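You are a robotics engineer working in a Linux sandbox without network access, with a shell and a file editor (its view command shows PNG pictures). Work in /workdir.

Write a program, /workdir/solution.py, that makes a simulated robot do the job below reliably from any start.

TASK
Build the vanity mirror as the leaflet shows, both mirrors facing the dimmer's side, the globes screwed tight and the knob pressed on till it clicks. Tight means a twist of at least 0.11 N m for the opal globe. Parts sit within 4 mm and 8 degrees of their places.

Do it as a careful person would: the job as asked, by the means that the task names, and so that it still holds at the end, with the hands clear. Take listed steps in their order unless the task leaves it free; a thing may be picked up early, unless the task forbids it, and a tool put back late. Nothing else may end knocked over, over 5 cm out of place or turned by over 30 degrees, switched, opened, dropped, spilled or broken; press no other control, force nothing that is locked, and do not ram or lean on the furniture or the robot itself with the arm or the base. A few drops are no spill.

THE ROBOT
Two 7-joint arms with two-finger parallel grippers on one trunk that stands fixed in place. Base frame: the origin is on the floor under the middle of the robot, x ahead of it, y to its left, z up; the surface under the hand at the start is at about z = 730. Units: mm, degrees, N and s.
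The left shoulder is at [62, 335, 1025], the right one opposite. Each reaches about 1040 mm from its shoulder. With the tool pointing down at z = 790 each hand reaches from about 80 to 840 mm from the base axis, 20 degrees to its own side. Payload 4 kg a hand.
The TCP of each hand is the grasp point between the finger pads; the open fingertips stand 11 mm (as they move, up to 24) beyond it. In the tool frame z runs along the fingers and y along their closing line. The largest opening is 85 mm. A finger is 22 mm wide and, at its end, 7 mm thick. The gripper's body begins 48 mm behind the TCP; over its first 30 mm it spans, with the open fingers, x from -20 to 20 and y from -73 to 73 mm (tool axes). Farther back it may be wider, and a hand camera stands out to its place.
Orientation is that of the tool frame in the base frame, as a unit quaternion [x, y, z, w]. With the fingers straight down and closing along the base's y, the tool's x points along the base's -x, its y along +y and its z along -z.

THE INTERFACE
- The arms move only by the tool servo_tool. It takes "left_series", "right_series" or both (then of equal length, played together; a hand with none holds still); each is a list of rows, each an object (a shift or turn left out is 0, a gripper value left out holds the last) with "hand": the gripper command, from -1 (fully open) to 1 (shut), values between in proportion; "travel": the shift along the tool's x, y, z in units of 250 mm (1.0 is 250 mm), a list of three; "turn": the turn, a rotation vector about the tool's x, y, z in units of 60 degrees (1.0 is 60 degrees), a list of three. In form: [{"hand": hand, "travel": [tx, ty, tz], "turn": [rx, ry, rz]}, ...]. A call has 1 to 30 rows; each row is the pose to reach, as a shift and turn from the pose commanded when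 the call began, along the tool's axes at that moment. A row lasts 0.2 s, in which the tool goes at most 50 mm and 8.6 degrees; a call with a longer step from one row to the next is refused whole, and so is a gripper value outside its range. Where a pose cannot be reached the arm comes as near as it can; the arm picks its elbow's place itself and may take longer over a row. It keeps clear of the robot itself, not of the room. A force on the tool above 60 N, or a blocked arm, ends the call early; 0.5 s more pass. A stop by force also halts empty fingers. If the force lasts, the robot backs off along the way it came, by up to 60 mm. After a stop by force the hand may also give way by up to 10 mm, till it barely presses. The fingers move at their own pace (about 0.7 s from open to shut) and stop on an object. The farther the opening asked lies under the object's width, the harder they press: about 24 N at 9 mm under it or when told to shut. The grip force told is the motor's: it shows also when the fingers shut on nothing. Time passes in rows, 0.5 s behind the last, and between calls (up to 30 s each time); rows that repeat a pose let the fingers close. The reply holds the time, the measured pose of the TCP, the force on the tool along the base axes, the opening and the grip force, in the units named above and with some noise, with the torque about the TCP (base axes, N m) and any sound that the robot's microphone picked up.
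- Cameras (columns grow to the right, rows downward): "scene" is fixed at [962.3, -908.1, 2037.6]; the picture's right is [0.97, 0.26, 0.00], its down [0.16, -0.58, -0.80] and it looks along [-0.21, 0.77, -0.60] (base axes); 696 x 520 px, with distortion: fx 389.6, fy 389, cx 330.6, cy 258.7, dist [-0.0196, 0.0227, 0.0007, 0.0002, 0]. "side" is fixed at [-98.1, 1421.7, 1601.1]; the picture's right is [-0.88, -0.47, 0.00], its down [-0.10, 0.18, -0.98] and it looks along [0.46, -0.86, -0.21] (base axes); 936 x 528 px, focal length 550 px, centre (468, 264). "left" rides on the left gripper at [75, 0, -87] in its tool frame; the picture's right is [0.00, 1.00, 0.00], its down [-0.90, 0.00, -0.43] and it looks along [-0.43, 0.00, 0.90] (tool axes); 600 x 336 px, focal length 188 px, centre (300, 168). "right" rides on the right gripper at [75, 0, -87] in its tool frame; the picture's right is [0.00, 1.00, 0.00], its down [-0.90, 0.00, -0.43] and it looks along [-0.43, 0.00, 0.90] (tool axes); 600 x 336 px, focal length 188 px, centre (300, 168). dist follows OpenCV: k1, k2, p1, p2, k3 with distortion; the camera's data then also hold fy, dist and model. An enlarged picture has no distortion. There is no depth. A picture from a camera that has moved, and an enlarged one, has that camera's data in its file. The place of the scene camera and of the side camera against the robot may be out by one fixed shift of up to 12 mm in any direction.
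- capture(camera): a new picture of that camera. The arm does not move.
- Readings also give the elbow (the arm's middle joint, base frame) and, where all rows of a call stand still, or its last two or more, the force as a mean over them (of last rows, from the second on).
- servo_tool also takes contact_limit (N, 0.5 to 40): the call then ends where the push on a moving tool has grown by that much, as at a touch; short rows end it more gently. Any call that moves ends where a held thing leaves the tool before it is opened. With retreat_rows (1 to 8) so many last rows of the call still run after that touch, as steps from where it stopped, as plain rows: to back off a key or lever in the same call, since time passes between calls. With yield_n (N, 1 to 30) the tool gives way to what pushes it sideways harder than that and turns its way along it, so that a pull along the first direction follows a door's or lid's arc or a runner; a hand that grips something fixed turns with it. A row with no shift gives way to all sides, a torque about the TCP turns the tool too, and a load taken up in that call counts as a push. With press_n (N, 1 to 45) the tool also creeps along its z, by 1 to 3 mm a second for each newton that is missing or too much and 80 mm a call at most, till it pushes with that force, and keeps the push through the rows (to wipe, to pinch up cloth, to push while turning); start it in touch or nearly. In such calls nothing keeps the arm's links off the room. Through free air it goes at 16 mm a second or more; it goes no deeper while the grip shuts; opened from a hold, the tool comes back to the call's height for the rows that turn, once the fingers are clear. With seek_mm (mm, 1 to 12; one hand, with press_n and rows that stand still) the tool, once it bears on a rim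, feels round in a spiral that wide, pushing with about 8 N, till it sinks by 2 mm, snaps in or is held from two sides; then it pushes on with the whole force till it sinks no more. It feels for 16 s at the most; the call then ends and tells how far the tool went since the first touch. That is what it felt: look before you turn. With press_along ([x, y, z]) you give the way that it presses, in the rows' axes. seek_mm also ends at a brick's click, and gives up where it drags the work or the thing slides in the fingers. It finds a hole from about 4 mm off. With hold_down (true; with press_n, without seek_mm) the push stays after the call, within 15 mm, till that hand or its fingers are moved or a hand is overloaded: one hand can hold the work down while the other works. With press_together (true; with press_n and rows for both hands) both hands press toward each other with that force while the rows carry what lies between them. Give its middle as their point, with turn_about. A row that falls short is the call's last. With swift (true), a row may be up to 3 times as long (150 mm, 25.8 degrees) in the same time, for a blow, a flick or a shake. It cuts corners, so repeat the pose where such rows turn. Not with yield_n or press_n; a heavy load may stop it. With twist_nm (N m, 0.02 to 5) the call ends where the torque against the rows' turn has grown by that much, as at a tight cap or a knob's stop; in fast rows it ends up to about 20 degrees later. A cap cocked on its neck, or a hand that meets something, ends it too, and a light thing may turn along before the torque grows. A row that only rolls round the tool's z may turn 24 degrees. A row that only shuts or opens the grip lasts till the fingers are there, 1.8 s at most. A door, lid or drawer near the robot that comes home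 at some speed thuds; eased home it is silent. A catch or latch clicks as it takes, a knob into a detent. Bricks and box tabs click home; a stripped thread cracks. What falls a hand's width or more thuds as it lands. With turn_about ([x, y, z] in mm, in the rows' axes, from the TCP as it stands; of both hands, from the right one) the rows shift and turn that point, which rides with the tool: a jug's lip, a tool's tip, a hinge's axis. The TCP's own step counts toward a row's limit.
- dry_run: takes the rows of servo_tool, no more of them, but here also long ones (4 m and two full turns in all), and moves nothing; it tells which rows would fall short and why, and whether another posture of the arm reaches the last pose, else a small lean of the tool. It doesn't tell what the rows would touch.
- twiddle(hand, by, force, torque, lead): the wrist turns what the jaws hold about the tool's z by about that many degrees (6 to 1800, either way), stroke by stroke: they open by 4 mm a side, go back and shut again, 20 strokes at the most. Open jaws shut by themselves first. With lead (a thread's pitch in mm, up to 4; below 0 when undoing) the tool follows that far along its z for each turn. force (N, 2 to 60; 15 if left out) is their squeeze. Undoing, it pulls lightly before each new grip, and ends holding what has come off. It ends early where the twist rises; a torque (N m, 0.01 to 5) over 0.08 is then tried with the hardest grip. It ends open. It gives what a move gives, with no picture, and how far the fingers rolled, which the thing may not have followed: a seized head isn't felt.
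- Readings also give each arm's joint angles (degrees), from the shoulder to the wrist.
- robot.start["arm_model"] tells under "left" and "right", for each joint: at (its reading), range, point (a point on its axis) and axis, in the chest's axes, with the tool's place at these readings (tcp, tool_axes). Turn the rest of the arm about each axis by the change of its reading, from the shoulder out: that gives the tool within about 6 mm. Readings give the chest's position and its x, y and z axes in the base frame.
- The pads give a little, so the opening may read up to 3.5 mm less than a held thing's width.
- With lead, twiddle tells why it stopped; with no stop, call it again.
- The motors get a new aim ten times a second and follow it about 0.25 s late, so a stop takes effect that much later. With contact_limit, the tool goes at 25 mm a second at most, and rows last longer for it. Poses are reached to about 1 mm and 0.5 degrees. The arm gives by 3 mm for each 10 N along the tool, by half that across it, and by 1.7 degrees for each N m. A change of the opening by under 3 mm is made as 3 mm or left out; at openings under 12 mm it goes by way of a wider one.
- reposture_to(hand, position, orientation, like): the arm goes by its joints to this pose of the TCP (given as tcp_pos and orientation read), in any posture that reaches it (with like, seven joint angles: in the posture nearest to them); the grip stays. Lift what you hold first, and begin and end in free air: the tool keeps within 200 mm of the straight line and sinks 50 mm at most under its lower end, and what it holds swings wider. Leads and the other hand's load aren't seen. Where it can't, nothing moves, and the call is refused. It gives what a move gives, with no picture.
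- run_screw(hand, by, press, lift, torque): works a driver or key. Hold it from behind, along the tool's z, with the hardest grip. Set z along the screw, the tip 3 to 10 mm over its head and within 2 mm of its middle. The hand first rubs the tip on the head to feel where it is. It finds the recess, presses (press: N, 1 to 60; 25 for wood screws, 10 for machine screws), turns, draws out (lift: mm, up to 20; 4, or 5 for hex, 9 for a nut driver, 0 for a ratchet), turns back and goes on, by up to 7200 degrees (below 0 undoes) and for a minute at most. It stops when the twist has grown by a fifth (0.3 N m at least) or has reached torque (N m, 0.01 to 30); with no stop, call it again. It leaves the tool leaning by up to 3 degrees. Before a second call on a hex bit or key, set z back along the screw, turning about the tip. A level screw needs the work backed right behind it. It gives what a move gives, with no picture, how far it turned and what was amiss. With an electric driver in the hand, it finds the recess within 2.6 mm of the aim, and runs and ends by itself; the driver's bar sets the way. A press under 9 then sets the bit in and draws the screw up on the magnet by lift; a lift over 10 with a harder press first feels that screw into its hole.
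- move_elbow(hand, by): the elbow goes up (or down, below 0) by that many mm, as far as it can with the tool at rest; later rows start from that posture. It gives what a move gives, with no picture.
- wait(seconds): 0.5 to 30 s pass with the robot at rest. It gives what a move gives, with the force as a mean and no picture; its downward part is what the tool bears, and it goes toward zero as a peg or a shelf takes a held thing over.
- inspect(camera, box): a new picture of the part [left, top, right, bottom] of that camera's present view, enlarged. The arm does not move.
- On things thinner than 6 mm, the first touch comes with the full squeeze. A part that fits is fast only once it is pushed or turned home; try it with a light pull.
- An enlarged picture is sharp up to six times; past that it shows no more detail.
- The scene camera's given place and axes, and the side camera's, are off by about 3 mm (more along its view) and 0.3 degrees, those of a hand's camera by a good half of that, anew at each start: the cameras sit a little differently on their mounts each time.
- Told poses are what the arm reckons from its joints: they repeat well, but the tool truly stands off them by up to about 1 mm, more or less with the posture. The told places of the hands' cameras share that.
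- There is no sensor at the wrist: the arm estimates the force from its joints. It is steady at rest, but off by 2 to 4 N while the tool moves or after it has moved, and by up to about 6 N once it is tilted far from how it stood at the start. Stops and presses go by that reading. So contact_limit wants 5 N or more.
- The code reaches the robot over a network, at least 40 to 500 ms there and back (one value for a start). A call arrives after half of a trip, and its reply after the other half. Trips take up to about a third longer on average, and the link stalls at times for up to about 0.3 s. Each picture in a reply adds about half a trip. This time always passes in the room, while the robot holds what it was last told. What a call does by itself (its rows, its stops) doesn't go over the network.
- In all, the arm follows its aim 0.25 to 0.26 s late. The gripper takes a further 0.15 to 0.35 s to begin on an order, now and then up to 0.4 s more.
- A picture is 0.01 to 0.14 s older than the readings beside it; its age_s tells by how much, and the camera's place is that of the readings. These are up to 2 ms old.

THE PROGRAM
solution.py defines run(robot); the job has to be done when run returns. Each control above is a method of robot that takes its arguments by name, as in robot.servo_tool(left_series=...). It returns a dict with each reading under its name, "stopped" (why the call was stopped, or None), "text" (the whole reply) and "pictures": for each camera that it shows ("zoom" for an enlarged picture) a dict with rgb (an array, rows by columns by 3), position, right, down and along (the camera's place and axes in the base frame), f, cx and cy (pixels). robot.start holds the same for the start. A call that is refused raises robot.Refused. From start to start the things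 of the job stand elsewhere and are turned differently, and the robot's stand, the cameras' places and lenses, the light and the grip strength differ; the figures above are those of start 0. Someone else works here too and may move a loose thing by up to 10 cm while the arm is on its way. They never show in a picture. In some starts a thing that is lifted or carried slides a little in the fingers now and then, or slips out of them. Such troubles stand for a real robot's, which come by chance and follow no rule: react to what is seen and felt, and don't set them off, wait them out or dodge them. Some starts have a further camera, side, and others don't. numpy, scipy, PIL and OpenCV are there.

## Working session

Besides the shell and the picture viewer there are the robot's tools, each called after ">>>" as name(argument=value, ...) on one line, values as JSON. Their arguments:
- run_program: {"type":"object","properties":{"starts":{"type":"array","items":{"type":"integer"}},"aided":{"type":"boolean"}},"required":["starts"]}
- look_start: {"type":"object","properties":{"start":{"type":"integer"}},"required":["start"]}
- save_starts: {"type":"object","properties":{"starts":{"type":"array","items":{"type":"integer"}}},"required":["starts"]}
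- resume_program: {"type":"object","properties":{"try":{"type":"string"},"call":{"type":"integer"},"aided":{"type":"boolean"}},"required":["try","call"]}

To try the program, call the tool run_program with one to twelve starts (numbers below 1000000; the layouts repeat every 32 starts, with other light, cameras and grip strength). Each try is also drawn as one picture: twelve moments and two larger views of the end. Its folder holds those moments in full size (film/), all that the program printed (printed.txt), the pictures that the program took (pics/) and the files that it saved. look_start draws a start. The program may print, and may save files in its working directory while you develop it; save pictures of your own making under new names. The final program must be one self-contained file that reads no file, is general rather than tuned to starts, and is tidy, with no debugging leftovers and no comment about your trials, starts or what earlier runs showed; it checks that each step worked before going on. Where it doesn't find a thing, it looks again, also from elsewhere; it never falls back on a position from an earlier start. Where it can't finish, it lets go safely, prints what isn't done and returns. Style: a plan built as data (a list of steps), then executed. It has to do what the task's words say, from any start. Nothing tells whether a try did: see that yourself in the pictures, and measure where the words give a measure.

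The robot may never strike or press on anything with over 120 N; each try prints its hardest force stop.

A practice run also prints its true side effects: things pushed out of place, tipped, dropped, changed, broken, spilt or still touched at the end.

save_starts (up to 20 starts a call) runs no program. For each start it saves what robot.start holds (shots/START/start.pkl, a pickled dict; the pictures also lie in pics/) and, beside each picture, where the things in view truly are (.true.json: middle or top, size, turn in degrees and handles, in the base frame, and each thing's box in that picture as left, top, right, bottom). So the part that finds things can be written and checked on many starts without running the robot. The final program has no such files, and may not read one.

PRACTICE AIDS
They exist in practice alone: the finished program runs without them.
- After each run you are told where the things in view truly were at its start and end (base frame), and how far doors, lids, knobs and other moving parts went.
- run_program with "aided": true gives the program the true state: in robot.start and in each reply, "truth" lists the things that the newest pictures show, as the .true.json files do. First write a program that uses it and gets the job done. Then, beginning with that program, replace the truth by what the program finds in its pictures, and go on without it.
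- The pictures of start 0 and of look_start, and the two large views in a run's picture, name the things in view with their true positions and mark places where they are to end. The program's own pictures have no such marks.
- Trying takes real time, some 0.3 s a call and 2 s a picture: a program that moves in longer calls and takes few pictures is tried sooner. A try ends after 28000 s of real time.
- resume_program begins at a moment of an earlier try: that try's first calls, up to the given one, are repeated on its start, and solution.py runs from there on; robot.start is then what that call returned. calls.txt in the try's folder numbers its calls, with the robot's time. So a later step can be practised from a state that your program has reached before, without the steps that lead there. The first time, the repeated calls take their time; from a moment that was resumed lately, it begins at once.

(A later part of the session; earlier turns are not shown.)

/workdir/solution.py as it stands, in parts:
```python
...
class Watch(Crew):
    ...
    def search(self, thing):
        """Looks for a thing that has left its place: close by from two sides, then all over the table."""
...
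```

>>> run_program(starts=[99,97,98,100,101,102,103,107], aided=true)

```text
start 99: the program ran to its end; ended at 1433 s after 660 calls; force stops 0; side effects: none; picture: runs/033_start99/film.png
truly, at the start (base frame, mm): vanity mirror base middle [575.0, 36.0, 756.0], turned 164.0 degrees; grooved post middle [514.0, 328.0, 822.0], turned -90.0 degrees; grooved post middle [514.0, 258.0, 822.0], turned 180.0 degrees; mirror panel middle [669.0, 343.0, 804.0], turned -90.0 degrees; light bar middle [697.0, -353.0, 752.0], turned -80.0 degrees; round magnifier middle [497.0, -139.0, 777.0], turned 33.0 degrees; opal globe middle [441.0, -284.0, 750.0], turned 136.0 degrees; opal globe middle [571.0, -185.0, 750.0], turned -132.0 degrees; opal globe middle [749.0, -145.0, 750.0], turned -53.0 degrees; opal globe middle [683.0, -105.0, 750.0], turned 138.0 degrees; dimmer knob middle [421.0, -126.0, 743.0], turned -114.0 degrees; oak magnifier rest middle [514.0, -257.0, 747.0], turned -90.0 degrees; oak globe rest middle [624.0, -227.0, 745.0], turned -90.0 degrees; purple work mat middle [599.0, 63.0, 733.0], turned -90.0 degrees; oak post rest middle [514.0, 293.0, 748.0], turned -90.0 degrees
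truly, at the end (base frame, mm): vanity mirror base middle [575.0, 37.0, 756.0], turned 164.0 degrees; grooved post middle [665.0, -12.0, 825.0], turned 164.0 degrees; grooved post middle [473.0, 43.0, 825.0], turned -16.0 degrees; mirror panel middle [569.0, 16.0, 829.0], turned 164.0 degrees; light bar middle [570.0, 15.0, 910.0], turned -15.0 degrees; round magnifier middle [636.0, 50.0, 791.0], turned 164.0 degrees; opal globe middle [604.0, 6.0, 941.0], turned -115.0 degrees; opal globe middle [469.0, 43.0, 941.0], turned -134.0 degrees; opal globe middle [671.0, -13.0, 941.0], turned -79.0 degrees; opal globe middle [536.0, 25.0, 941.0], turned -78.0 degrees; dimmer knob middle [530.0, 80.0, 775.0], turned -41.0 degrees
forced search moved base by [0.4 0.1]
The vanity mirror is built.
real 1045 cpu 208 views 236 rss 398

start 97: the program ran to its end; ended at 1346 s after 592 calls; force stops 0; side effects: none; picture: runs/033_start97/film.png
truly, at the start (base frame, mm): vanity mirror base middle [582.0, 162.0, 756.0], turned -69.0 degrees; grooved post middle [457.0, 408.0, 822.0], turned -89.0 degrees; grooved post middle [458.0, 338.0, 822.0], turned -179.0 degrees; mirror panel middle [612.0, 425.0, 804.0], turned -89.0 degrees; light bar middle [670.0, -144.0, 752.0], turned -89.0 degrees; round magnifier middle [520.0, -303.0, 777.0], turned 7.0 degrees; opal globe middle [410.0, -57.0, 750.0], turned -115.0 degrees; opal globe middle [475.0, -61.0, 750.0], turned 36.0 degrees; opal globe middle [576.0, -251.0, 769.0], turned -60.0 degrees; opal globe middle [764.0, -127.0, 744.0], turned 147.0 degrees; dimmer knob middle [421.0, 8.0, 745.0], turned 14.0 degrees; oak magnifier rest middle [466.0, -177.0, 747.0], turned -89.0 degrees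; oak globe rest middle [575.0, -146.0, 745.0], turned -89.0 degrees; purple work mat middle [546.0, 144.0, 733.0], turned -89.0 degrees; oak post rest middle [458.0, 373.0, 748.0], turned -89.0 degrees; oak mirror rest middle [612.0, 425.0, 747.0], turned -89.0 degrees
truly, at the end (base frame, mm): vanity mirror base middle [582.0, 162.0, 756.0], turned -69.0 degrees; grooved post middle [567.0, 263.0, 825.0], turned -69.0 degrees; grooved post middle [638.0, 76.0, 825.0], turned 111.0 degrees; mirror panel middle [602.0, 170.0, 829.0], turned -69.0 degrees; light bar middle [602.0, 171.0, 910.0], turned -69.0 degrees; round magnifier middle [535.0, 203.0, 791.0], turned -70.0 degrees; opal globe middle [589.0, 203.0, 941.0], turned -140.0 degrees; opal globe middle [614.0, 138.0, 941.0], turned -107.0 degrees; opal globe middle [564.0, 269.0, 941.0], turned 51.0 degrees; opal globe middle [639.0, 72.0, 941.0], turned 85.0 degrees; dimmer knob middle [573.0, 100.0, 775.0], turned -100.0 degrees; oak post rest middle [457.0, 373.0, 748.0], turned -89.0 degrees
forced search moved base by [0.4 0.3]
The vanity mirror is built.
real 1035 cpu 203 views 242 rss 398

start 98: the program ran to its end; ended at 1409 s after 564 calls; force stops 0; side effects: none; picture: runs/033_start98/film.png
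truly, at the start (base frame, mm): vanity mirror base middle [442.0, 84.0, 756.0], turned -14.0 degrees; grooved post middle [342.0, 344.0, 822.0], turned -89.0 degrees; grooved post middle [343.0, 274.0, 822.0], turned -179.0 degrees; mirror panel middle [497.0, 361.0, 804.0], turned -89.0 degrees; light bar middle [438.0, -385.0, 750.0], turned 6.0 degrees; round magnifier middle [395.0, -211.0, 777.0], turned -55.0 degrees; opal globe middle [367.0, -48.0, 750.0], turned -61.0 degrees; opal globe middle [486.0, -56.0, 750.0], turned -140.0 degrees; opal globe middle [526.0, -167.0, 750.0], turned 34.0 degrees; opal globe middle [627.0, -301.0, 744.0], turned 43.0 degrees; dimmer knob middle [589.0, -215.0, 745.0], turned -33.0 degrees; purple work mat middle [430.0, 80.0, 733.0], turned -89.0 degrees; oak mirror rest middle [497.0, 361.0, 747.0], turned -89.0 degrees; vanity mirror leaflet middle [743.0, 69.0, 863.0], turned -90.0 degrees; oak globe rest middle [458.0, -209.0, 745.0], turned -89.0 degrees; oak post rest middle [342.0, 309.0, 748.0], turned -89.0 degrees
truly, at the end (base frame, mm): vanity mirror base middle [442.0, 84.0, 756.0], turned -14.0 degrees; grooved post middle [544.0, 82.0, 825.0], turned 166.0 degrees; grooved post middle [350.0, 129.0, 825.0], turned -14.0 degrees; mirror panel middle [447.0, 106.0, 829.0], turned -13.0 degrees; light bar middle [447.0, 106.0, 910.0], turned 167.0 degrees; round magnifier middle [381.0, 69.0, 791.0], turned -14.0 degrees; opal globe middle [345.0, 130.0, 941.0], turned -166.0 degrees; opal globe middle [549.0, 82.0, 941.0], turned 132.0 degrees; opal globe middle [413.0, 114.0, 941.0], turned 173.0 degrees; opal globe middle [481.0, 98.0, 941.0], turned -129.0 degrees; dimmer knob middle [488.0,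 42.0, 775.0], turned 108.0 degrees
forced search moved base by [0.4 0.1]
The vanity mirror is built.
real 1042 cpu 195 views 236 rss 399

start 100: the program ran to its end; ended at 1466 s after 584 calls; force stops 0; side effects: none; picture: runs/033_start100/film.png
truly, at the start (base frame, mm): vanity mirror base middle [343.0, -32.0, 756.0], turned -120.0 degrees; grooved post middle [313.0, 234.0, 822.0], turned -92.0 degrees; grooved post middle [310.0, 164.0, 822.0], turned 178.0 degrees; mirror panel middle [468.0, 243.0, 804.0], turned -92.0 degrees; light bar middle [519.0, -218.0, 752.0], turned 87.0 degrees; round magnifier middle [291.0, -466.0, 777.0], turned -166.0 degrees; opal globe middle [277.0, -279.0, 750.0], turned 161.0 degrees; opal globe middle [344.0, -223.0, 750.0], turned -113.0 degrees; opal globe middle [483.0, -420.0, 750.0], turned -177.0 degrees; opal globe middle [608.0, -283.0, 744.0], turned -45.0 degrees; dimmer knob middle [224.0, -199.0, 745.0], turned 60.0 degrees; vanity mirror leaflet middle [690.0, -20.0, 863.0], turned -90.0 degrees; purple work mat middle [388.0, -34.0, 733.0], turned -92.0 degrees; oak globe rest middle [403.0, -325.0, 745.0], turned -92.0 degrees; oak magnifier rest middle [292.0, -351.0, 747.0], turned -92.0 degrees; oak mirror rest middle [468.0, 243.0, 747.0], turned -92.0 degrees
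truly, at the end (base frame, mm): vanity mirror base middle [343.0, -32.0, 756.0], turned -120.0 degrees; grooved post middle [413.0, 43.0, 825.0], turned -120.0 degrees; grooved post middle [312.0, -129.0, 825.0], turned 59.0 degrees; mirror panel middle [362.0, -43.0, 829.0], turned -120.0 degrees; light bar middle [362.0, -42.0, 910.0], turned -120.0 degrees; round magnifier middle [346.0, 31.0, 791.0], turned -121.0 degrees; opal globe middle [344.0, -73.0, 941.0], turned -65.0 degrees; opal globe middle [309.0, -133.0, 941.0], turned -67.0 degrees; opal globe middle [380.0, -12.0, 941.0], turned -51.0 degrees; opal globe middle [415.0, 48.0, 941.0], turned -115.0 degrees; dimmer knob middle [290.0, -65.0, 775.0], turned -126.0 degrees; oak magnifier rest middle [292.0, -351.0, 747.0], turned -92.0 degrees
forced search moved base by [0.4 0.1]
The vanity mirror is built.
real 1063 cpu 213 views 243 rss 396

start 101: the program ran to its end; ended at 1350 s after 656 calls; force stops 0; side effects: none; picture: runs/033_start101/film.png
truly, at the start (base frame, mm): vanity mirror base middle [621.0, 181.0, 756.0], turned -21.0 degrees; grooved post middle [510.0, 395.0, 822.0], turned -90.0 degrees; grooved post middle [510.0, 325.0, 822.0], turned 180.0 degrees; mirror panel middle [665.0, 410.0, 804.0], turned -90.0 degrees; light bar middle [757.0, -210.0, 752.0], turned -57.0 degrees; round magnifier middle [414.0, 0.0, 771.0], turned -22.0 degrees; opal globe middle [724.0, 20.0, 750.0], turned -110.0 degrees; opal globe middle [481.0, 39.0, 750.0], turned 80.0 degrees; opal globe middle [440.0, -47.0, 750.0], turned 102.0 degrees; opal globe middle [527.0, -122.0, 750.0], turned -87.0 degrees; dimmer knob middle [719.0, -47.0, 745.0], turned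 36.0 degrees; oak post rest middle [510.0, 360.0, 748.0], turned -90.0 degrees; oak magnifier rest middle [510.0, -190.0, 747.0], turned -90.0 degrees; purple work mat middle [595.0, 130.0, 733.0], turned -90.0 degrees; oak globe rest middle [620.0, -160.0, 745.0], turned -90.0 degrees; oak mirror rest middle [665.0, 410.0, 747.0], turned -90.0 degrees
truly, at the end (base frame, mm): vanity mirror base middle [621.0, 181.0, 756.0], turned -21.0 degrees; grooved post middle [723.0, 166.0, 825.0], turned 159.0 degrees; grooved post middle [535.0, 237.0, 825.0], turned -21.0 degrees; mirror panel middle [630.0, 201.0, 829.0], turned -21.0 degrees; light bar middle [629.0, 201.0, 910.0], turned -21.0 degrees; round magnifier middle [559.0, 173.0, 791.0], turned -21.0 degrees; opal globe middle [727.0, 164.0, 941.0], turned -99.0 degrees; opal globe middle [662.0, 189.0, 941.0], turned -74.0 degrees; opal globe middle [531.0, 238.0, 941.0], turned -177.0 degrees; opal globe middle [596.0, 213.0, 941.0], turned -117.0 degrees; dimmer knob middle [662.0, 133.0, 775.0], turned 138.0 degrees
forced search moved base by [0.3 0.1]
The vanity mirror is built.
real 1008 cpu 188 views 247 rss 399

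start 102: the program ran to its end; ended at 1296 s after 553 calls; force stops 0; side effects: none; picture: runs/033_start102/film.png
truly, at the start (base frame, mm): vanity mirror base middle [625.0, 193.0, 756.0], turned 24.0 degrees; grooved post middle [498.0, 402.0, 822.0], turned -89.0 degrees; grooved post middle [499.0, 332.0, 822.0], turned -179.0 degrees; mirror panel middle [653.0, 419.0, 804.0], turned -89.0 degrees; light bar middle [718.0, -106.0, 752.0], turned 94.0 degrees; round magnifier middle [544.0, -156.0, 777.0], turned -53.0 degrees; opal globe middle [662.0, -50.0, 750.0], turned 31.0 degrees; opal globe middle [616.0, -116.0, 769.0], turned -89.0 degrees; opal globe middle [618.0, -311.0, 750.0], turned -140.0 degrees; opal globe middle [488.0, -273.0, 750.0], turned 13.0 degrees; dimmer knob middle [461.0, 14.0, 745.0], turned -172.0 degrees; oak magnifier rest middle [507.0, -183.0, 747.0], turned -89.0 degrees; oak globe rest middle [616.0, -151.0, 745.0], turned -89.0 degrees; purple work mat middle [587.0, 138.0, 733.0], turned -89.0 degrees; oak post rest middle [498.0, 367.0, 748.0], turned -89.0 degrees
truly, at the end (base frame, mm): vanity mirror base middle [625.0, 193.0, 756.0], turned 24.0 degrees; grooved post middle [708.0, 254.0, 825.0], turned -156.0 degrees; grooved post middle [525.0, 172.0, 825.0], turned 24.0 degrees; mirror panel middle [617.0, 213.0, 829.0], turned 24.0 degrees; light bar middle [616.0, 213.0, 910.0], turned 24.0 degrees; round magnifier middle [587.0, 143.0, 791.0], turned 24.0 degrees; opal globe middle [712.0, 256.0, 941.0], turned -121.0 degrees; opal globe middle [520.0, 170.0, 941.0], turned 100.0 degrees; opal globe middle [648.0, 227.0, 941.0], turned -140.0 degrees; opal globe middle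 [584.0, 199.0, 941.0], turned 170.0 degrees; dimmer knob middle [688.0, 188.0, 775.0], turned 62.0 degrees
forced search moved base by [0.4 0.1]
The vanity mirror is built.
real 969 cpu 191 views 232 rss 399

start 103: the program ran to its end; ended at 1492 s after 561 calls; force stops 0; side effects: none; picture: runs/033_start103/film.png
truly, at the start (base frame, mm): vanity mirror base middle [424.0, -24.0, 756.0], turned -17.0 degrees; grooved post middle [370.0, 283.0, 822.0], turned -90.0 degrees; grooved post middle [370.0, 213.0, 822.0], turned -180.0 degrees; mirror panel middle [525.0, 298.0, 804.0], turned -90.0 degrees; light bar middle [651.0, -330.0, 751.0], turned -180.0 degrees; round magnifier middle [411.0, -281.0, 777.0], turned -147.0 degrees; opal globe middle [401.0, -421.0, 750.0], turned -36.0 degrees; opal globe middle [662.0, -267.0, 744.0], turned -47.0 degrees; opal globe middle [306.0, -154.0, 750.0], turned 86.0 degrees; opal globe middle [245.0, -305.0, 744.0], turned 166.0 degrees; dimmer knob middle [276.0, -228.0, 742.0], turned 102.0 degrees; purple work mat middle [456.0, 18.0, 733.0], turned -90.0 degrees; oak magnifier rest middle [371.0, -302.0, 747.0], turned -90.0 degrees; oak globe rest middle [481.0, -272.0, 745.0], turned -90.0 degrees; oak post rest middle [370.0, 248.0, 748.0], turned -90.0 degrees; vanity mirror leaflet middle [740.0, 43.0, 863.0], turned -90.0 degrees
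truly, at the end (base frame, mm): vanity mirror base middle [424.0, -24.0, 756.0], turned -17.0 degrees; grooved post middle [335.0, 26.0, 825.0], turned -17.0 degrees; grooved post middle [526.0, -32.0, 825.0], turned 163.0 degrees; mirror panel middle [431.0, -3.0, 829.0], turned -17.0 degrees; light bar middle [430.0, -3.0, 910.0], turned -17.0 degrees; round magnifier middle [363.0, -37.0, 791.0], turned -17.0 degrees; opal globe middle [464.0, -13.0, 941.0], turned -103.0 degrees; opal globe middle [330.0, 27.0, 941.0], turned -160.0 degrees; opal globe middle [397.0, 7.0, 941.0], turned 100.0 degrees; opal globe middle [531.0, -33.0, 941.0], turned 75.0 degrees; dimmer knob middle [468.0, -69.0, 775.0], turned -2.0 degrees
forced search moved base by [0.3 0.1]
The vanity mirror is built.
real 1038 cpu 177 views 234 rss 399

start 107: the program ran to its end; ended at 1320 s after 577 calls; force stops 0; side effects: none; picture: runs/033_start107/film.png
truly, at the start (base frame, mm): vanity mirror base middle [471.0, 85.0, 756.0], turned 82.0 degrees; grooved post middle [463.0, 334.0, 822.0], turned -91.0 degrees; grooved post middle [462.0, 264.0, 822.0], turned 179.0 degrees; mirror panel middle [619.0, 346.0, 804.0], turned -91.0 degrees; light bar middle [655.0, -225.0, 752.0], turned -91.0 degrees; round magnifier middle [371.0, -217.0, 777.0], turned -116.0 degrees; opal globe middle [725.0, -255.0, 744.0], turned -164.0 degrees; opal globe middle [385.0, -301.0, 750.0], turned 48.0 degrees; opal globe middle [689.0, -46.0, 750.0], turned 6.0 degrees; opal globe middle [512.0, -246.0, 750.0], turned 98.0 degrees; dimmer knob middle [369.0, -133.0, 745.0], turned 31.0 degrees; oak magnifier rest middle [449.0, -250.0, 747.0], turned -91.0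 degrees; oak globe rest middle [560.0, -223.0, 745.0], turned -91.0 degrees; purple work mat middle [542.0, 67.0, 733.0], turned -91.0 degrees; oak post rest middle [462.0, 299.0, 748.0], turned -91.0 degrees; oak mirror rest middle [619.0, 346.0, 747.0], turned -91.0 degrees
truly, at the end (base frame, mm): vanity mirror base middle [471.0, 85.0, 756.0], turned 82.0 degrees; grooved post middle [463.0, 187.0, 825.0], turned -97.0 degrees; grooved post middle [436.0, -11.0, 825.0], turned 82.0 degrees; mirror panel middle [450.0, 89.0, 829.0], turned 83.0 degrees; light bar middle [450.0, 89.0, 910.0], turned -97.0 degrees; round magnifier middle [494.0, 27.0, 791.0], turned 83.0 degrees; opal globe middle [445.0, 54.0, 941.0], turned 136.0 degrees; opal globe middle [454.0, 123.0, 941.0], turned 90.0 degrees; opal globe middle [436.0, -16.0, 941.0], turned -179.0 degrees; opal globe middle [463.0, 193.0, 941.0], turned -164.0 degrees; dimmer knob middle [508.0, 136.0, 775.0], turned -173.0 degrees
forced search moved base by [0.4 0.1]
The vanity mirror is built.
real 1005 cpu 194 views 234 rss 399
```

```bash
cd /workdir; cat > dev/build.sh <<'E'
#!/bin/bash
# build.sh [final]
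cd /workdir
if [ "$1" = final ]; then cat src/*.py | grep -v '#DEV' > solution.py; else cat src/*.py dev/debug.py "$@" > solution.py; fi
python -c "import ast;ast.parse(open('solution.py').read())"; wc -l solution.py
E
dev/build.sh final; python - <<'E'
import ast,re,collections
s=open('/workdir/solution.py').read(); t=ast.parse(s)
used=collections.Counter()
for n in ast.walk(t):
    if isinstance(n,ast.Name) and isinstance(n.ctx,ast.Load): used[n.id]+=1
    if isinstance(n,ast.Attribute) and isinstance(n.ctx,ast.Load): used[n.attr]+=1
    if isinstance(n,ast.keyword): used[n.arg]+=0
defs=set()
for n in ast.walk(t):
    if isinstance(n,(ast.FunctionDef,ast.ClassDef)): defs.add(n.name)
    if isinstance(n,ast.Name) and isinstance(n.ctx,ast.Store): defs.add(n.id)
    if isinstance(n,ast.Attribute) and isinstance(n.ctx,ast.Store): defs.add(n.attr)
    if isinstance(n,ast.alias): defs.add(n.asname or n.name)
print('unused:',sorted(d for d in defs if not used[d] and not d.startswith('_')))
for f in ast.walk(t):
    if isinstance(f,ast.FunctionDef):
        loads={n.id for n in ast.walk(f) if isinstance(n,ast.Name) and isinstance(n.ctx,ast.Load)}
        st={n.id for n in ast.walk(f) if isinstance(n,ast.Name) and isinstance(n.ctx,ast.Store)}|{a.arg for a in f.args.args}
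        u=[x for x in st-loads if x not in('_','self')]
        if u: print(f.name,u)
print('max line',max(map(len,s.splitlines())))
print([l.strip() for l in s.splitlines() if re.search(r'\bopen\(|truth|pickle|#(?! ---)',l)])
E
sed -n 1,30p solution.py
```

```text
2085 solution.py
unused: ['run']
max line 137
["# The base's origin is the middle of its top; the dimmer's side is -y, and so are the mirrors' faces.", "# The post's groove faces +x."]
"""Builds the vanity mirror: posts, mirror panel, light bar, globes, magnifier and dimmer knob.

Parts are found by their colours in the hand cameras and measured by fitting the edges of a model.
For each part a grasp is chosen that is free and within reach both where it lies and where it goes;
the part is measured again in the fingers, set in by touch and checked by eye.
Lengths are in mm, angles in degrees and poses are 4 x 4 matrices in the base frame.
"""
import itertools
from contextlib import suppress
from dataclasses import dataclass, field, replace
from functools import cached_property

import cv2
import numpy as np
from numpy.linalg import inv, norm
from scipy.spatial import ConvexHull
from scipy.spatial.transform import Rotation

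# ---------------------------------------------------------------- geometry

X, Y, Z = np.eye(3)
HAND_DOWN = np.diag([-1.0, 1.0, -1.0])


class Trouble(Exception):
    """A step did not go as expected; it may be tried anew."""


class Fatal(Exception):
    """The job cannot be finished."""
```

>>> run_program(starts=[16,17,18,19,20,21])

```text
start 16: the program ran to its end; ended at 1217 s after 530 calls; force stops 0; side effects: none; picture: runs/034_start16/film.png
truly, at the start (base frame, mm): vanity mirror base middle [549.0, 232.0, 756.0], turned -165.0 degrees; grooved post middle [452.0, 444.0, 822.0], turned -89.0 degrees; grooved post middle [453.0, 374.0, 822.0], turned -179.0 degrees; mirror panel middle [606.0, 463.0, 804.0], turned -89.0 degrees; light bar middle [721.0, -207.0, 752.0], turned -45.0 degrees; round magnifier middle [365.0, -11.0, 771.0], turned 112.0 degrees; opal globe middle [672.0, 81.0, 750.0], turned 147.0 degrees; opal globe middle [412.0, 87.0, 750.0], turned 147.0 degrees; opal globe middle [402.0, -100.0, 750.0], turned -54.0 degrees; opal globe middle [641.0, -22.0, 750.0], turned -109.0 degrees; dimmer knob middle [523.0, -279.0, 742.0], turned 59.0 degrees; oak magnifier rest middle [466.0, -141.0, 747.0], turned -89.0 degrees; oak globe rest middle [575.0, -108.0, 745.0], turned -89.0 degrees; purple work mat middle [543.0, 181.0, 733.0], turned -89.0 degrees; oak post rest middle [453.0, 409.0, 748.0], turned -89.0 degrees
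truly, at the end (base frame, mm): vanity mirror base middle [549.0, 232.0, 756.0], turned -166.0 degrees; grooved post middle [458.0, 187.0, 825.0], turned 14.0 degrees; grooved post middle [652.0, 236.0, 825.0], turned -166.0 degrees; mirror panel middle [555.0, 211.0, 829.0], turned -165.0 degrees; light bar middle [556.0, 212.0, 910.0], turned 14.0 degrees; round magnifier middle [595.0, 275.0, 791.0], turned -166.0 degrees; opal globe middle [454.0, 186.0, 941.0], turned -126.0 degrees; opal globe middle [590.0, 220.0, 941.0], turned -98.0 degrees; opal globe middle [522.0, 203.0, 941.0], turned -70.0 degrees; opal globe middle [657.0, 237.0, 941.0], turned -110.0 degrees; dimmer knob middle [489.0, 248.0, 775.0], turned 56.0 degrees; oak post rest middle [452.0, 409.0, 748.0], turned -89.0 degrees
The vanity mirror is built.

start 17: the program ran to its end; ended at 1367 s after 548 calls; force stops 0; side effects: none; picture: runs/034_start17/film.png
truly, at the start (base frame, mm): vanity mirror base middle [603.0, 8.0, 756.0], turned -90.0 degrees; grooved post middle [492.0, 273.0, 822.0], turned -90.0 degrees; grooved post middle [492.0, 203.0, 822.0], turned -180.0 degrees; mirror panel middle [647.0, 289.0, 804.0], turned -90.0 degrees; light bar middle [796.0, -271.0, 750.0], turned -13.0 degrees; round magnifier middle [480.0, -394.0, 777.0], turned 162.0 degrees; opal globe middle [429.0, -103.0, 750.0], turned 59.0 degrees; opal globe middle [455.0, -246.0, 750.0], turned -105.0 degrees; opal globe middle [683.0, -180.0, 750.0], turned 6.0 degrees; opal globe middle [668.0, -399.0, 750.0], turned -115.0 degrees; dimmer knob middle [541.0, -390.0, 745.0], turned 52.0 degrees; oak magnifier rest middle [495.0, -312.0, 747.0], turned -90.0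 degrees; oak globe rest middle [605.0, -282.0, 745.0], turned -90.0 degrees; oak post rest middle [492.0, 238.0, 748.0], turned -90.0 degrees; purple work mat middle [578.0, 8.0, 733.0], turned -90.0 degrees; oak mirror rest middle [647.0, 289.0, 747.0], turned -90.0 degrees
truly, at the end (base frame, mm): vanity mirror base middle [603.0, 8.0, 756.0], turned -90.0 degrees; grooved post middle [626.0, -92.0, 825.0], turned 91.0 degrees; grooved post middle [625.0, 108.0, 825.0], turned -90.0 degrees; mirror panel middle [625.0, 9.0, 829.0], turned -89.0 degrees; light bar middle [625.0, 8.0, 910.0], turned 91.0 degrees; round magnifier middle [573.0, 63.0, 791.0], turned -89.0 degrees; opal globe middle [625.0, 43.0, 941.0], turned -155.0 degrees; opal globe middle [624.0, 113.0, 941.0], turned 84.0 degrees; opal globe middle [627.0, -97.0, 941.0], turned 84.0 degrees; opal globe middle [626.0, -27.0, 941.0], turned -114.0 degrees; dimmer knob middle [574.0, -47.0, 775.0], turned -68.0 degrees
The vanity mirror is built.

start 18: the program ran to its end; ended at 1417 s after 765 calls; force stops 0; side effects: none; picture: runs/034_start18/film.png
truly, at the start (base frame, mm): vanity mirror base middle [456.0, 45.0, 756.0], turned -99.0 degrees; grooved post middle [368.0, 290.0, 822.0], turned -90.0 degrees; grooved post middle [368.0, 220.0, 822.0], turned 180.0 degrees; mirror panel middle [523.0, 305.0, 804.0], turned -90.0 degrees; light bar middle [572.0, -265.0, 752.0], turned -90.0 degrees; round magnifier middle [318.0, -249.0, 777.0], turned -91.0 degrees; opal globe middle [363.0, -398.0, 750.0], turned -59.0 degrees; opal globe middle [582.0, -86.0, 750.0], turned 94.0 degrees; opal globe middle [387.0, -161.0, 750.0], turned -18.0 degrees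; opal globe middle [540.0, -386.0, 750.0], turned -13.0 degrees; dimmer knob middle [271.0, -144.0, 742.0], turned 93.0 degrees; vanity mirror leaflet middle [742.0, 40.0, 863.0], turned -92.0 degrees; purple work mat middle [453.0, 25.0, 733.0], turned -90.0 degrees; oak globe rest middle [477.0, -265.0, 745.0], turned -90.0 degrees; oak magnifier rest middle [367.0, -295.0, 747.0], turned -90.0 degrees; oak mirror rest middle [523.0, 305.0, 747.0], turned -90.0 degrees
truly, at the end (base frame, mm): vanity mirror base middle [455.0, 45.0, 756.0], turned -99.0 degrees; grooved post middle [493.0, 140.0, 825.0], turned -100.0 degrees; grooved post middle [461.0, -58.0, 825.0], turned 81.0 degrees; mirror panel middle [477.0, 40.0, 829.0], turned -100.0 degrees; light bar middle [477.0, 41.0, 910.0], turned 81.0 degrees; round magnifier middle [318.0, -249.0, 777.0], turned -91.0 degrees; opal globe middle [482.0, 76.0, 941.0], turned -158.0 degrees; opal globe middle [581.0, -86.0, 750.0], turned 94.0 degrees; opal globe middle [493.0, 145.0, 941.0], turned 96.0 degrees; opal globe middle [541.0, -420.0, 760.0], turned 141.0 degrees; dimmer knob middle [271.0, -144.0, 742.0], turned 93.0 degrees
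find the parts: not found: globe
slide the mirror panel between the posts: the mirror panel did not go in
set globe 3 in its socket: the right hand did not get through: stopped in row 5 (right hand): the held thing left the tool; the commanded pose is now the measured one
set globe 3 in its socket: no grasp takes the globe to its place
set globe 3 in its socket: no grasp takes the globe to its place
set globe 3 in its socket: no grasp takes the globe to its place
set globe 3 in its socket: no grasp takes the globe to its place
set globe 3 in its socket: no grasp takes the globe to its place
set globe 3 in its socket: no grasp takes the globe to its place
set globe 3 in its socket: no grasp takes the globe to its place
Stopped: could not set globe 3 in its socket. Not done: set globe 3 in its socket; screw globe 3 tight; set globe 4 in its socket; screw globe 4 tight; stand the magnifier in the base; set the knob on its shaft; press the knob on till it clicks; look the work over; take the hands away

start 19: the program ran to its end; ended at 1410 s after 567 calls; force stops 0; side effects: none; picture: runs/034_start19/film.png
truly, at the start (base frame, mm): vanity mirror base middle [528.0, 190.0, 756.0], turned 20.0 degrees; grooved post middle [509.0, 458.0, 822.0], turned -90.0 degrees; grooved post middle [509.0, 388.0, 822.0], turned -180.0 degrees; mirror panel middle [664.0, 473.0, 804.0], turned -90.0 degrees; light bar middle [681.0, -269.0, 751.0], turned 91.0 degrees; round magnifier middle [689.0, 41.0, 777.0], turned 41.0 degrees; opal globe middle [504.0, 47.0, 750.0], turned -156.0 degrees; opal globe middle [440.0, -164.0, 750.0], turned -15.0 degrees; opal globe middle [729.0, -37.0, 750.0], turned 66.0 degrees; opal globe middle [557.0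, -246.0, 750.0], turned -170.0 degrees; dimmer knob middle [823.0, -143.0, 739.0], turned -89.0 degrees; oak magnifier rest middle [510.0, -127.0, 747.0], turned -90.0 degrees; purple work mat middle [594.0, 193.0, 733.0], turned -90.0 degrees; oak post rest middle [509.0, 423.0, 748.0], turned -90.0 degrees; oak globe rest middle [620.0, -97.0, 745.0], turned -90.0 degrees; oak mirror rest middle [664.0, 473.0, 747.0], turned -90.0 degrees
truly, at the end (base frame, mm): vanity mirror base middle [529.0, 190.0, 756.0], turned 20.0 degrees; grooved post middle [427.0, 176.0, 825.0], turned 20.0 degrees; grooved post middle [615.0, 245.0, 825.0], turned -160.0 degrees; mirror panel middle [521.0, 211.0, 829.0], turned 20.0 degrees; light bar middle [521.0, 211.0, 910.0], turned -160.0 degrees; round magnifier middle [487.0, 143.0, 791.0], turned 21.0 degrees; opal globe middle [554.0, 223.0, 941.0], turned 104.0 degrees; opal globe middle [488.0, 198.0, 941.0], turned -137.0 degrees; opal globe middle [422.0, 174.0, 941.0], turned -75.0 degrees; opal globe middle [619.0, 247.0, 941.0], turned -76.0 degrees; dimmer knob middle [590.0, 181.0, 775.0], turned -24.0 degrees; oak post rest middle [509.0, 423.0, 748.0], turned -90.0 degrees
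The vanity mirror is built.

start 20: the program ran to its end; ended at 1437 s after 596 calls; force stops 0; side effects: none; picture: runs/034_start20/film.png
truly, at the start (base frame, mm): vanity mirror base middle [420.0, -31.0, 756.0], turned 1.0 degrees; grooved post middle [400.0, 269.0, 822.0], turned -90.0 degrees; grooved post middle [401.0, 199.0, 822.0], turned -180.0 degrees; mirror panel middle [555.0, 285.0, 804.0], turned -90.0 degrees; light bar middle [634.0, -247.0, 752.0], turned 92.0 degrees; round magnifier middle [395.0, -145.0, 777.0], turned 110.0 degrees; opal globe middle [707.0, -215.0, 744.0], turned 97.0 degrees; opal globe middle [594.0, -274.0, 756.0], turned 33.0 degrees; opal globe middle [419.0, -395.0, 750.0], turned -82.0 degrees; opal globe middle [457.0, -179.0, 750.0], turned -171.0 degrees; dimmer knob middle [340.0, -330.0, 745.0], turned 175.0 degrees; oak globe rest middle [514.0, -285.0, 745.0], turned -90.0 degrees; oak magnifier rest middle [404.0, -316.0, 747.0], turned -90.0 degrees; purple work mat middle [487.0, 5.0, 733.0], turned -90.0 degrees; oak post rest middle [401.0, 234.0, 748.0], turned -90.0 degrees; oak mirror rest middle [555.0, 285.0, 747.0], turned -90.0 degrees
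truly, at the end (base frame, mm): vanity mirror base middle [421.0, -31.0, 756.0], turned 1.0 degrees; grooved post middle [320.0, -10.0, 825.0], turned 1.0 degrees; grooved post middle [521.0, -7.0, 825.0], turned -179.0 degrees; mirror panel middle [421.0, -9.0, 829.0], turned 1.0 degrees; light bar middle [420.0, -8.0, 910.0], turned 1.0 degrees; round magnifier middle [366.0, -61.0, 791.0], turned 1.0 degrees; opal globe middle [315.0, -10.0, 941.0], turned -81.0 degrees; opal globe middle [385.0, -9.0, 941.0], turned 110.0 degrees; opal globe middle [455.0, -8.0, 941.0], turned -115.0 degrees; opal globe middle [525.0, -7.0, 941.0], turned -172.0 degrees; dimmer knob middle [476.0, -60.0, 775.0], turned 29.0 degrees
set the knob on its shaft: the knob is no longer where it was
The vanity mirror is built.

start 21: the program ran to its end; ended at 1322 s after 568 calls; force stops 0; side effects: none; picture: runs/034_start21/film.png
truly, at the start (base frame, mm): vanity mirror base middle [336.0, 25.0, 756.0], turned -31.0 degrees; grooved post middle [312.0, 265.0, 822.0], turned -89.0 degrees; grooved post middle [313.0, 195.0, 822.0], turned -179.0 degrees; mirror panel middle [466.0, 282.0, 804.0], turned -89.0 degrees; light bar middle [533.0, -396.0, 752.0], turned -98.0 degrees; round magnifier middle [218.0, -191.0, 771.0], turned 177.0 degrees; opal globe middle [391.0, -427.0, 750.0], turned -35.0 degrees; opal globe middle [302.0, -150.0, 750.0], turned -9.0 degrees; opal globe middle [524.0, -219.0, 750.0], turned -93.0 degrees; opal globe middle [364.0, -351.0, 750.0], turned 174.0 degrees; dimmer knob middle [334.0, -240.0, 745.0], turned -56.0 degrees; purple work mat middle [401.0, 1.0, 733.0], turned -89.0 degrees; oak globe rest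 middle [430.0, -288.0, 745.0], turned -89.0 degrees; oak magnifier rest middle [320.0, -320.0, 747.0], turned -89.0 degrees; oak post rest middle [312.0, 230.0, 748.0], turned -89.0 degrees; vanity mirror leaflet middle [690.0, 30.0, 863.0], turned -90.0 degrees
truly, at the end (base frame, mm): vanity mirror base middle [336.0, 26.0, 756.0], turned -31.0 degrees; grooved post middle [433.0, -7.0, 825.0], turned 149.0 degrees; grooved post middle [261.0, 96.0, 825.0], turned -31.0 degrees; mirror panel middle [347.0, 45.0, 829.0], turned -31.0 degrees; light bar middle [346.0, 45.0, 910.0], turned 149.0 degrees; round magnifier middle [273.0, 28.0, 791.0], turned -31.0 degrees; opal globe middle [376.0, 27.0, 941.0], turned -60.0 degrees; opal globe middle [256.0, 99.0, 941.0], turned -52.0 degrees; opal globe middle [316.0, 63.0, 941.0], turned -36.0 degrees; opal globe middle [436.0, -10.0, 941.0], turned 155.0 degrees; dimmer knob middle [368.0, -28.0, 775.0], turned 108.0 degrees
The vanity mirror is built.
```

```bash
cd /workdir; ls runs/034_start18/pics | tail -3; python - <<'E'
import glob,cv2,numpy as np
f=sorted(glob.glob('/workdir/runs/034_start18/pics/*.png'))
ims=[cv2.imread(x) for x in f[-4:]]
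ims=[cv2.resize(i,(600,336)) for i in ims]
cv2.imwrite('/workdir/pics/m1.png',np.vstack([np.hstack(ims[:2]),np.hstack(ims[2:])]))
E
```

```text
817_zoom.png
819_zoom.json
819_zoom.png
```

View /workdir/pics/m1.png

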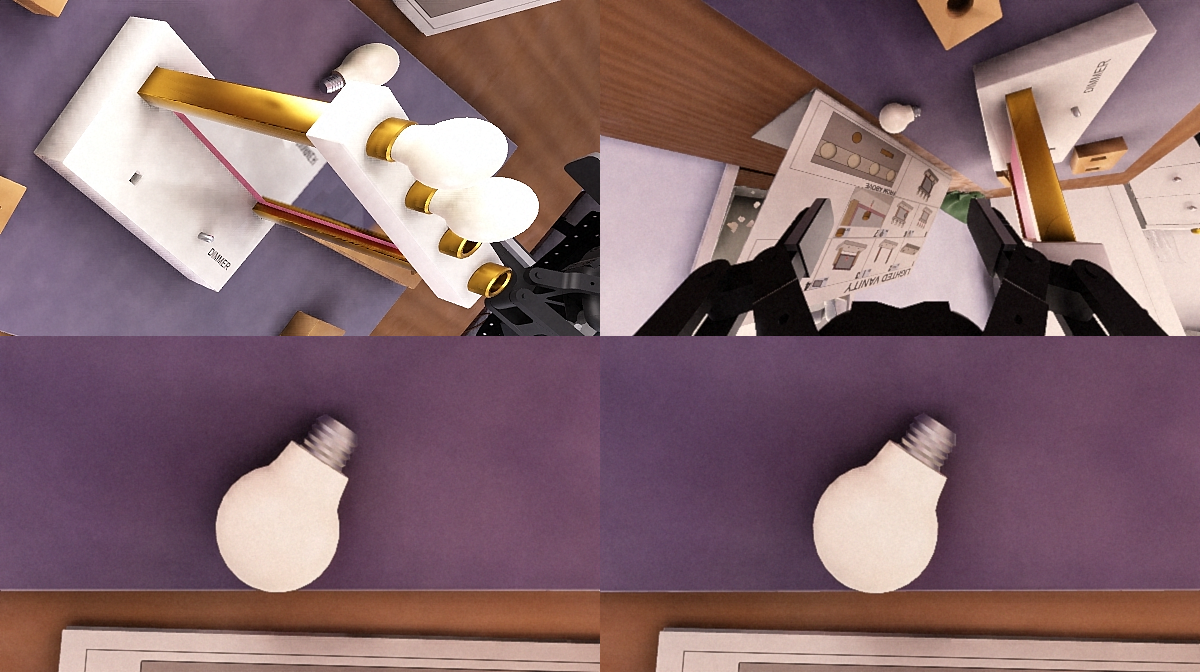

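```bash
cd /workdir; cp solution.py dev/final_034.py; dev/build.sh
```

```text
2188 solution.py
```

>>> run_program(starts=[18,50,82,109,110,111], aided=true)

```text
start 18: the program ran to its end; ended at 1314 s after 616 calls; force stops 0; side effects: none; picture: runs/035_start18/film.png
truly, at the start (base frame, mm): vanity mirror base middle [456.0, 45.0, 756.0], turned -99.0 degrees; grooved post middle [368.0, 290.0, 822.0], turned -90.0 degrees; grooved post middle [368.0, 220.0, 822.0], turned 180.0 degrees; mirror panel middle [523.0, 305.0, 804.0], turned -90.0 degrees; light bar middle [572.0, -265.0, 752.0], turned -90.0 degrees; round magnifier middle [318.0, -249.0, 777.0], turned -91.0 degrees; opal globe middle [363.0, -398.0, 750.0], turned -59.0 degrees; opal globe middle [582.0, -86.0, 750.0], turned 94.0 degrees; opal globe middle [387.0, -161.0, 750.0], turned -18.0 degrees; opal globe middle [540.0, -386.0, 750.0], turned -13.0 degrees; dimmer knob middle [271.0, -144.0, 742.0], turned 93.0 degrees; vanity mirror leaflet middle [742.0, 40.0, 863.0], turned -92.0 degrees; purple work mat middle [453.0, 25.0, 733.0], turned -90.0 degrees; oak globe rest middle [477.0, -265.0, 745.0], turned -90.0 degrees; oak magnifier rest middle [367.0, -295.0, 747.0], turned -90.0 degrees; oak mirror rest middle [523.0, 305.0, 747.0], turned -90.0 degrees
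truly, at the end (base frame, mm): vanity mirror base middle [456.0, 45.0, 756.0], turned -99.0 degrees; grooved post middle [461.0, -57.0, 825.0], turned 81.0 degrees; grooved post middle [494.0, 141.0, 825.0], turned -99.0 degrees; mirror panel middle [478.0, 42.0, 829.0], turned -99.0 degrees; light bar middle [478.0, 43.0, 910.0], turned 81.0 degrees; round magnifier middle [435.0, 105.0, 791.0], turned -99.0 degrees; opal globe middle [472.0, 8.0, 941.0], turned -55.0 degrees; opal globe middle [494.0, 146.0, 941.0], turned 162.0 degrees; opal globe middle [483.0, 77.0, 941.0], turned -157.0 degrees; opal globe middle [461.0, -61.0, 941.0], turned 105.0 degrees; dimmer knob middle [417.0, -4.0, 775.0], turned -156.0 degrees
The vanity mirror is built.
real 827 cpu 183 views 257 rss 397

start 50: the program ran to its end; ended at 1328 s after 607 calls; force stops 0; side effects: none; picture: runs/035_start50/film.png
truly, at the start (base frame, mm): vanity mirror base middle [456.0, 45.0, 756.0], turned -99.0 degrees; grooved post middle [368.0, 290.0, 822.0], turned -90.0 degrees; grooved post middle [368.0, 220.0, 822.0], turned 180.0 degrees; mirror panel middle [523.0, 305.0, 804.0], turned -90.0 degrees; light bar middle [572.0, -265.0, 752.0], turned -90.0 degrees; round magnifier middle [318.0, -249.0, 777.0], turned -91.0 degrees; opal globe middle [363.0, -398.0, 750.0], turned -59.0 degrees; opal globe middle [582.0, -86.0, 750.0], turned 94.0 degrees; opal globe middle [387.0, -161.0, 750.0], turned -18.0 degrees; opal globe middle [540.0, -386.0, 750.0], turned -13.0 degrees; dimmer knob middle [271.0, -144.0, 742.0], turned 93.0 degrees; vanity mirror leaflet middle [742.0, 40.0, 863.0], turned -92.0 degrees; purple work mat middle [453.0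, 25.0, 733.0], turned -90.0 degrees; oak globe rest middle [477.0, -265.0, 745.0], turned -90.0 degrees; oak magnifier rest middle [367.0, -295.0, 747.0], turned -90.0 degrees; oak mirror rest middle [523.0, 305.0, 747.0], turned -90.0 degrees
truly, at the end (base frame, mm): vanity mirror base middle [456.0, 45.0, 756.0], turned -99.0 degrees; grooved post middle [461.0, -57.0, 825.0], turned 81.0 degrees; grooved post middle [494.0, 141.0, 825.0], turned -99.0 degrees; mirror panel middle [478.0, 42.0, 829.0], turned -99.0 degrees; light bar middle [477.0, 43.0, 910.0], turned 81.0 degrees; round magnifier middle [435.0, 105.0, 791.0], turned -99.0 degrees; opal globe middle [472.0, 8.0, 941.0], turned -147.0 degrees; opal globe middle [483.0, 77.0, 941.0], turned -123.0 degrees; opal globe middle [494.0, 146.0, 941.0], turned 172.0 degrees; opal globe middle [461.0, -61.0, 941.0], turned -162.0 degrees; dimmer knob middle [418.0, -4.0, 775.0], turned -171.0 degrees
The vanity mirror is built.
real 832 cpu 171 views 248 rss 399

start 82: the program ran to its end; ended at 1504 s after 618 calls; force stops 0; side effects: none; picture: runs/035_start82/film.png
truly, at the start (base frame, mm): vanity mirror base middle [456.0, 45.0, 756.0], turned -99.0 degrees; grooved post middle [368.0, 290.0, 822.0], turned -90.0 degrees; grooved post middle [368.0, 220.0, 822.0], turned 180.0 degrees; mirror panel middle [523.0, 305.0, 804.0], turned -90.0 degrees; light bar middle [572.0, -265.0, 752.0], turned -90.0 degrees; round magnifier middle [318.0, -249.0, 777.0], turned -91.0 degrees; opal globe middle [363.0, -398.0, 750.0], turned -59.0 degrees; opal globe middle [582.0, -86.0, 750.0], turned 94.0 degrees; opal globe middle [387.0, -161.0, 750.0], turned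 -18.0 degrees; opal globe middle [540.0, -386.0, 750.0], turned -13.0 degrees; dimmer knob middle [271.0, -144.0, 742.0], turned 93.0 degrees; oak globe rest middle [477.0, -265.0, 745.0], turned -90.0 degrees; oak magnifier rest middle [367.0, -295.0, 747.0], turned -90.0 degrees; purple work mat middle [453.0, 25.0, 733.0], turned -90.0 degrees; oak post rest middle [368.0, 255.0, 748.0], turned -90.0 degrees; oak mirror rest middle [523.0, 305.0, 747.0], turned -90.0 degrees
truly, at the end (base frame, mm): vanity mirror base middle [456.0, 45.0, 756.0], turned -99.0 degrees; grooved post middle [493.0, 141.0, 825.0], turned -99.0 degrees; grooved post middle [461.0, -57.0, 825.0], turned 81.0 degrees; mirror panel middle [478.0, 43.0, 829.0], turned -99.0 degrees; light bar middle [478.0, 42.0, 910.0], turned 81.0 degrees; round magnifier middle [435.0, 105.0, 791.0], turned -99.0 degrees; opal globe middle [472.0, 8.0, 941.0], turned -138.0 degrees; opal globe middle [494.0, 146.0, 941.0], turned 173.0 degrees; opal globe middle [483.0, 77.0, 941.0], turned 149.0 degrees; opal globe middle [461.0, -62.0, 941.0], turned -105.0 degrees; dimmer knob middle [418.0, -4.0, 775.0], turned -160.0 degrees
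The vanity mirror is built.
real 864 cpu 180 views 257 rss 398

start 109: the program ran to its end; ended at 1378 s after 666 calls; force stops 0; side effects: none; picture: runs/035_start109/film.png
truly, at the start (base frame, mm): vanity mirror base middle [474.0, 150.0, 756.0], turned 15.0 degrees; grooved post middle [366.0, 448.0, 822.0], turned -91.0 degrees; grooved post middle [365.0, 378.0, 822.0], turned 179.0 degrees; mirror panel middle [521.0, 461.0, 804.0], turned -91.0 degrees; light bar middle [621.0, -201.0, 752.0], turned 30.0 degrees; round magnifier middle [312.0, -82.0, 777.0], turned -121.0 degrees; opal globe middle [412.0, -233.0, 750.0], turned -17.0 degrees; opal globe middle [287.0, 95.0, 750.0], turned 145.0 degrees; opal globe middle [372.0, -86.0, 750.0], turned 27.0 degrees; opal globe middle [300.0, -172.0, 750.0], turned 51.0 degrees; dimmer knob middle [325.0, 27.0, 745.0], turned -18.0 degrees; purple work mat middle [447.0, 182.0, 733.0], turned -91.0 degrees; oak post rest middle [365.0, 413.0, 748.0], turned -91.0 degrees; vanity mirror leaflet middle [736.0, 180.0, 863.0], turned -90.0 degrees; oak mirror rest middle [521.0, 461.0, 747.0], turned -91.0 degrees; oak globe rest middle [469.0, -108.0, 745.0], turned -91.0 degrees
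truly, at the end (base frame, mm): vanity mirror base middle [474.0, 151.0, 756.0], turned 15.0 degrees; grooved post middle [566.0, 197.0, 825.0], turned -165.0 degrees; grooved post middle [372.0, 146.0, 825.0], turned 15.0 degrees; mirror panel middle [470.0, 172.0, 829.0], turned 15.0 degrees; light bar middle [469.0, 172.0, 910.0], turned -165.0 degrees; round magnifier middle [429.0, 108.0, 791.0], turned 15.0 degrees; opal globe middle [368.0, 145.0, 941.0], turned 53.0 degrees; opal globe middle [435.0, 163.0, 941.0], turned -116.0 degrees; opal globe middle [571.0, 198.0, 941.0], turned -81.0 degrees; opal globe middle [503.0, 181.0, 941.0], turned 78.0 degrees; dimmer knob middle [535.0, 136.0, 775.0], turned -108.0 degrees; oak post rest middle [365.0, 413.0, 748.0], turned -91.0 degrees; oak mirror rest middle [521.0, 461.0, 747.0], turned -91.0 degrees
stand the first post in the base: the left hand did not get through: stopped in row 10 (left hand): the held thing left the tool; the commanded pose is now the measured one
lay the light bar on the posts: the right hand did not get through: stopped in row 6 (right hand): the held thing left the tool; the commanded pose is now the measured one
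The vanity mirror is built.
real 883 cpu 205 views 274 rss 564

start 110: the program ran to its end; ended at 1288 s after 555 calls; force stops 0; side effects: none; picture: runs/035_start110/film.png
truly, at the start (base frame, mm): vanity mirror base middle [472.0, 120.0, 756.0], turned 173.0 degrees; grooved post middle [405.0, 332.0, 822.0], turned -90.0 degrees; grooved post middle [405.0, 262.0, 822.0], turned 180.0 degrees; mirror panel middle [561.0, 346.0, 804.0], turned -90.0 degrees; light bar middle [608.0, -332.0, 752.0], turned 98.0 degrees; round magnifier middle [450.0, -228.0, 777.0], turned 143.0 degrees; opal globe middle [394.0, -333.0, 750.0], turned -118.0 degrees; opal globe middle [497.0, -45.0, 750.0], turned -63.0 degrees; opal globe middle [375.0, -89.0, 750.0], turned -171.0 degrees; opal globe middle [419.0, -427.0, 744.0], turned -146.0 degrees; dimmer knob middle [359.0, -160.0, 745.0], turned -148.0 degrees; oak magnifier rest middle [401.0, -253.0, 747.0], turned -90.0 degrees; oak globe rest middle [511.0, -224.0, 745.0], turned -90.0 degrees; oak post rest middle [405.0, 297.0, 748.0], turned -90.0 degrees; purple work mat middle [489.0, 66.0, 733.0], turned -90.0 degrees; oak mirror rest middle [561.0, 346.0, 747.0], turned -90.0 degrees
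truly, at the end (base frame, mm): vanity mirror base middle [472.0, 121.0, 756.0], turned 173.0 degrees; grooved post middle [569.0, 87.0, 825.0], turned 173.0 degrees; grooved post middle [370.0, 111.0, 825.0], turned -7.0 degrees; mirror panel middle [469.0, 99.0, 829.0], turned 173.0 degrees; light bar middle [469.0, 99.0, 910.0], turned 174.0 degrees; round magnifier middle [530.0, 144.0, 791.0], turned 173.0 degrees; opal globe middle [434.0, 103.0, 941.0], turned 57.0 degrees; opal globe middle [573.0, 87.0, 941.0], turned 118.0 degrees; opal globe middle [504.0, 95.0, 941.0], turned 57.0 degrees; opal globe middle [364.0, 111.0, 941.0], turned 97.0 degrees; dimmer knob middle [421.0, 157.0, 775.0], turned 86.0 degrees
The vanity mirror is built.
real 821 cpu 174 views 232 rss 398

start 111: the program ran to its end; ended at 1264 s after 581 calls; force stops 0; side effects: none; picture: runs/035_start111/film.png
truly, at the start (base frame, mm): vanity mirror base middle [501.0, 48.0, 756.0], turned -16.0 degrees; grooved post middle [445.0, 367.0, 822.0], turned -89.0 degrees; grooved post middle [447.0, 297.0, 822.0], turned -179.0 degrees; mirror panel middle [600.0, 386.0, 804.0], turned -89.0 degrees; light bar middle [663.0, -183.0, 752.0], turned -89.0 degrees; round magnifier middle [404.0, -73.0, 777.0], turned 14.0 degrees; opal globe middle [769.0, -143.0, 744.0], turned -95.0 degrees; opal globe middle [609.0, -264.0, 756.0], turned 41.0 degrees; opal globe middle [516.0, -338.0, 750.0], turned -122.0 degrees; opal globe middle [346.0, -141.0, 744.0], turned -76.0 degrees; dimmer knob middle [452.0, -138.0, 745.0], turned 151.0 degrees; purple work mat middle [536.0, 104.0, 733.0], turned -89.0 degrees; oak magnifier rest middle [458.0,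 -218.0, 747.0], turned -89.0 degrees; oak globe rest middle [568.0, -185.0, 745.0], turned -89.0 degrees; oak post rest middle [446.0, 332.0, 748.0], turned -89.0 degrees; oak mirror rest middle [600.0, 386.0, 747.0], turned -89.0 degrees
truly, at the end (base frame, mm): vanity mirror base middle [502.0, 48.0, 756.0], turned -16.0 degrees; grooved post middle [412.0, 97.0, 825.0], turned -16.0 degrees; grooved post middle [604.0, 41.0, 825.0], turned 164.0 degrees; mirror panel middle [508.0, 69.0, 829.0], turned -16.0 degrees; light bar middle [508.0, 69.0, 910.0], turned 164.0 degrees; round magnifier middle [441.0, 35.0, 791.0], turned -17.0 degrees; opal globe middle [542.0, 59.0, 941.0], turned -68.0 degrees; opal globe middle [609.0, 40.0, 941.0], turned 138.0 degrees; opal globe middle [408.0, 98.0, 941.0], turned -100.0 degrees; opal globe middle [475.0, 79.0, 941.0], turned 169.0 degrees; dimmer knob middle [546.0, 4.0, 775.0], turned -28.0 degrees
The vanity mirror is built.
real 816 cpu 175 views 242 rss 399
```

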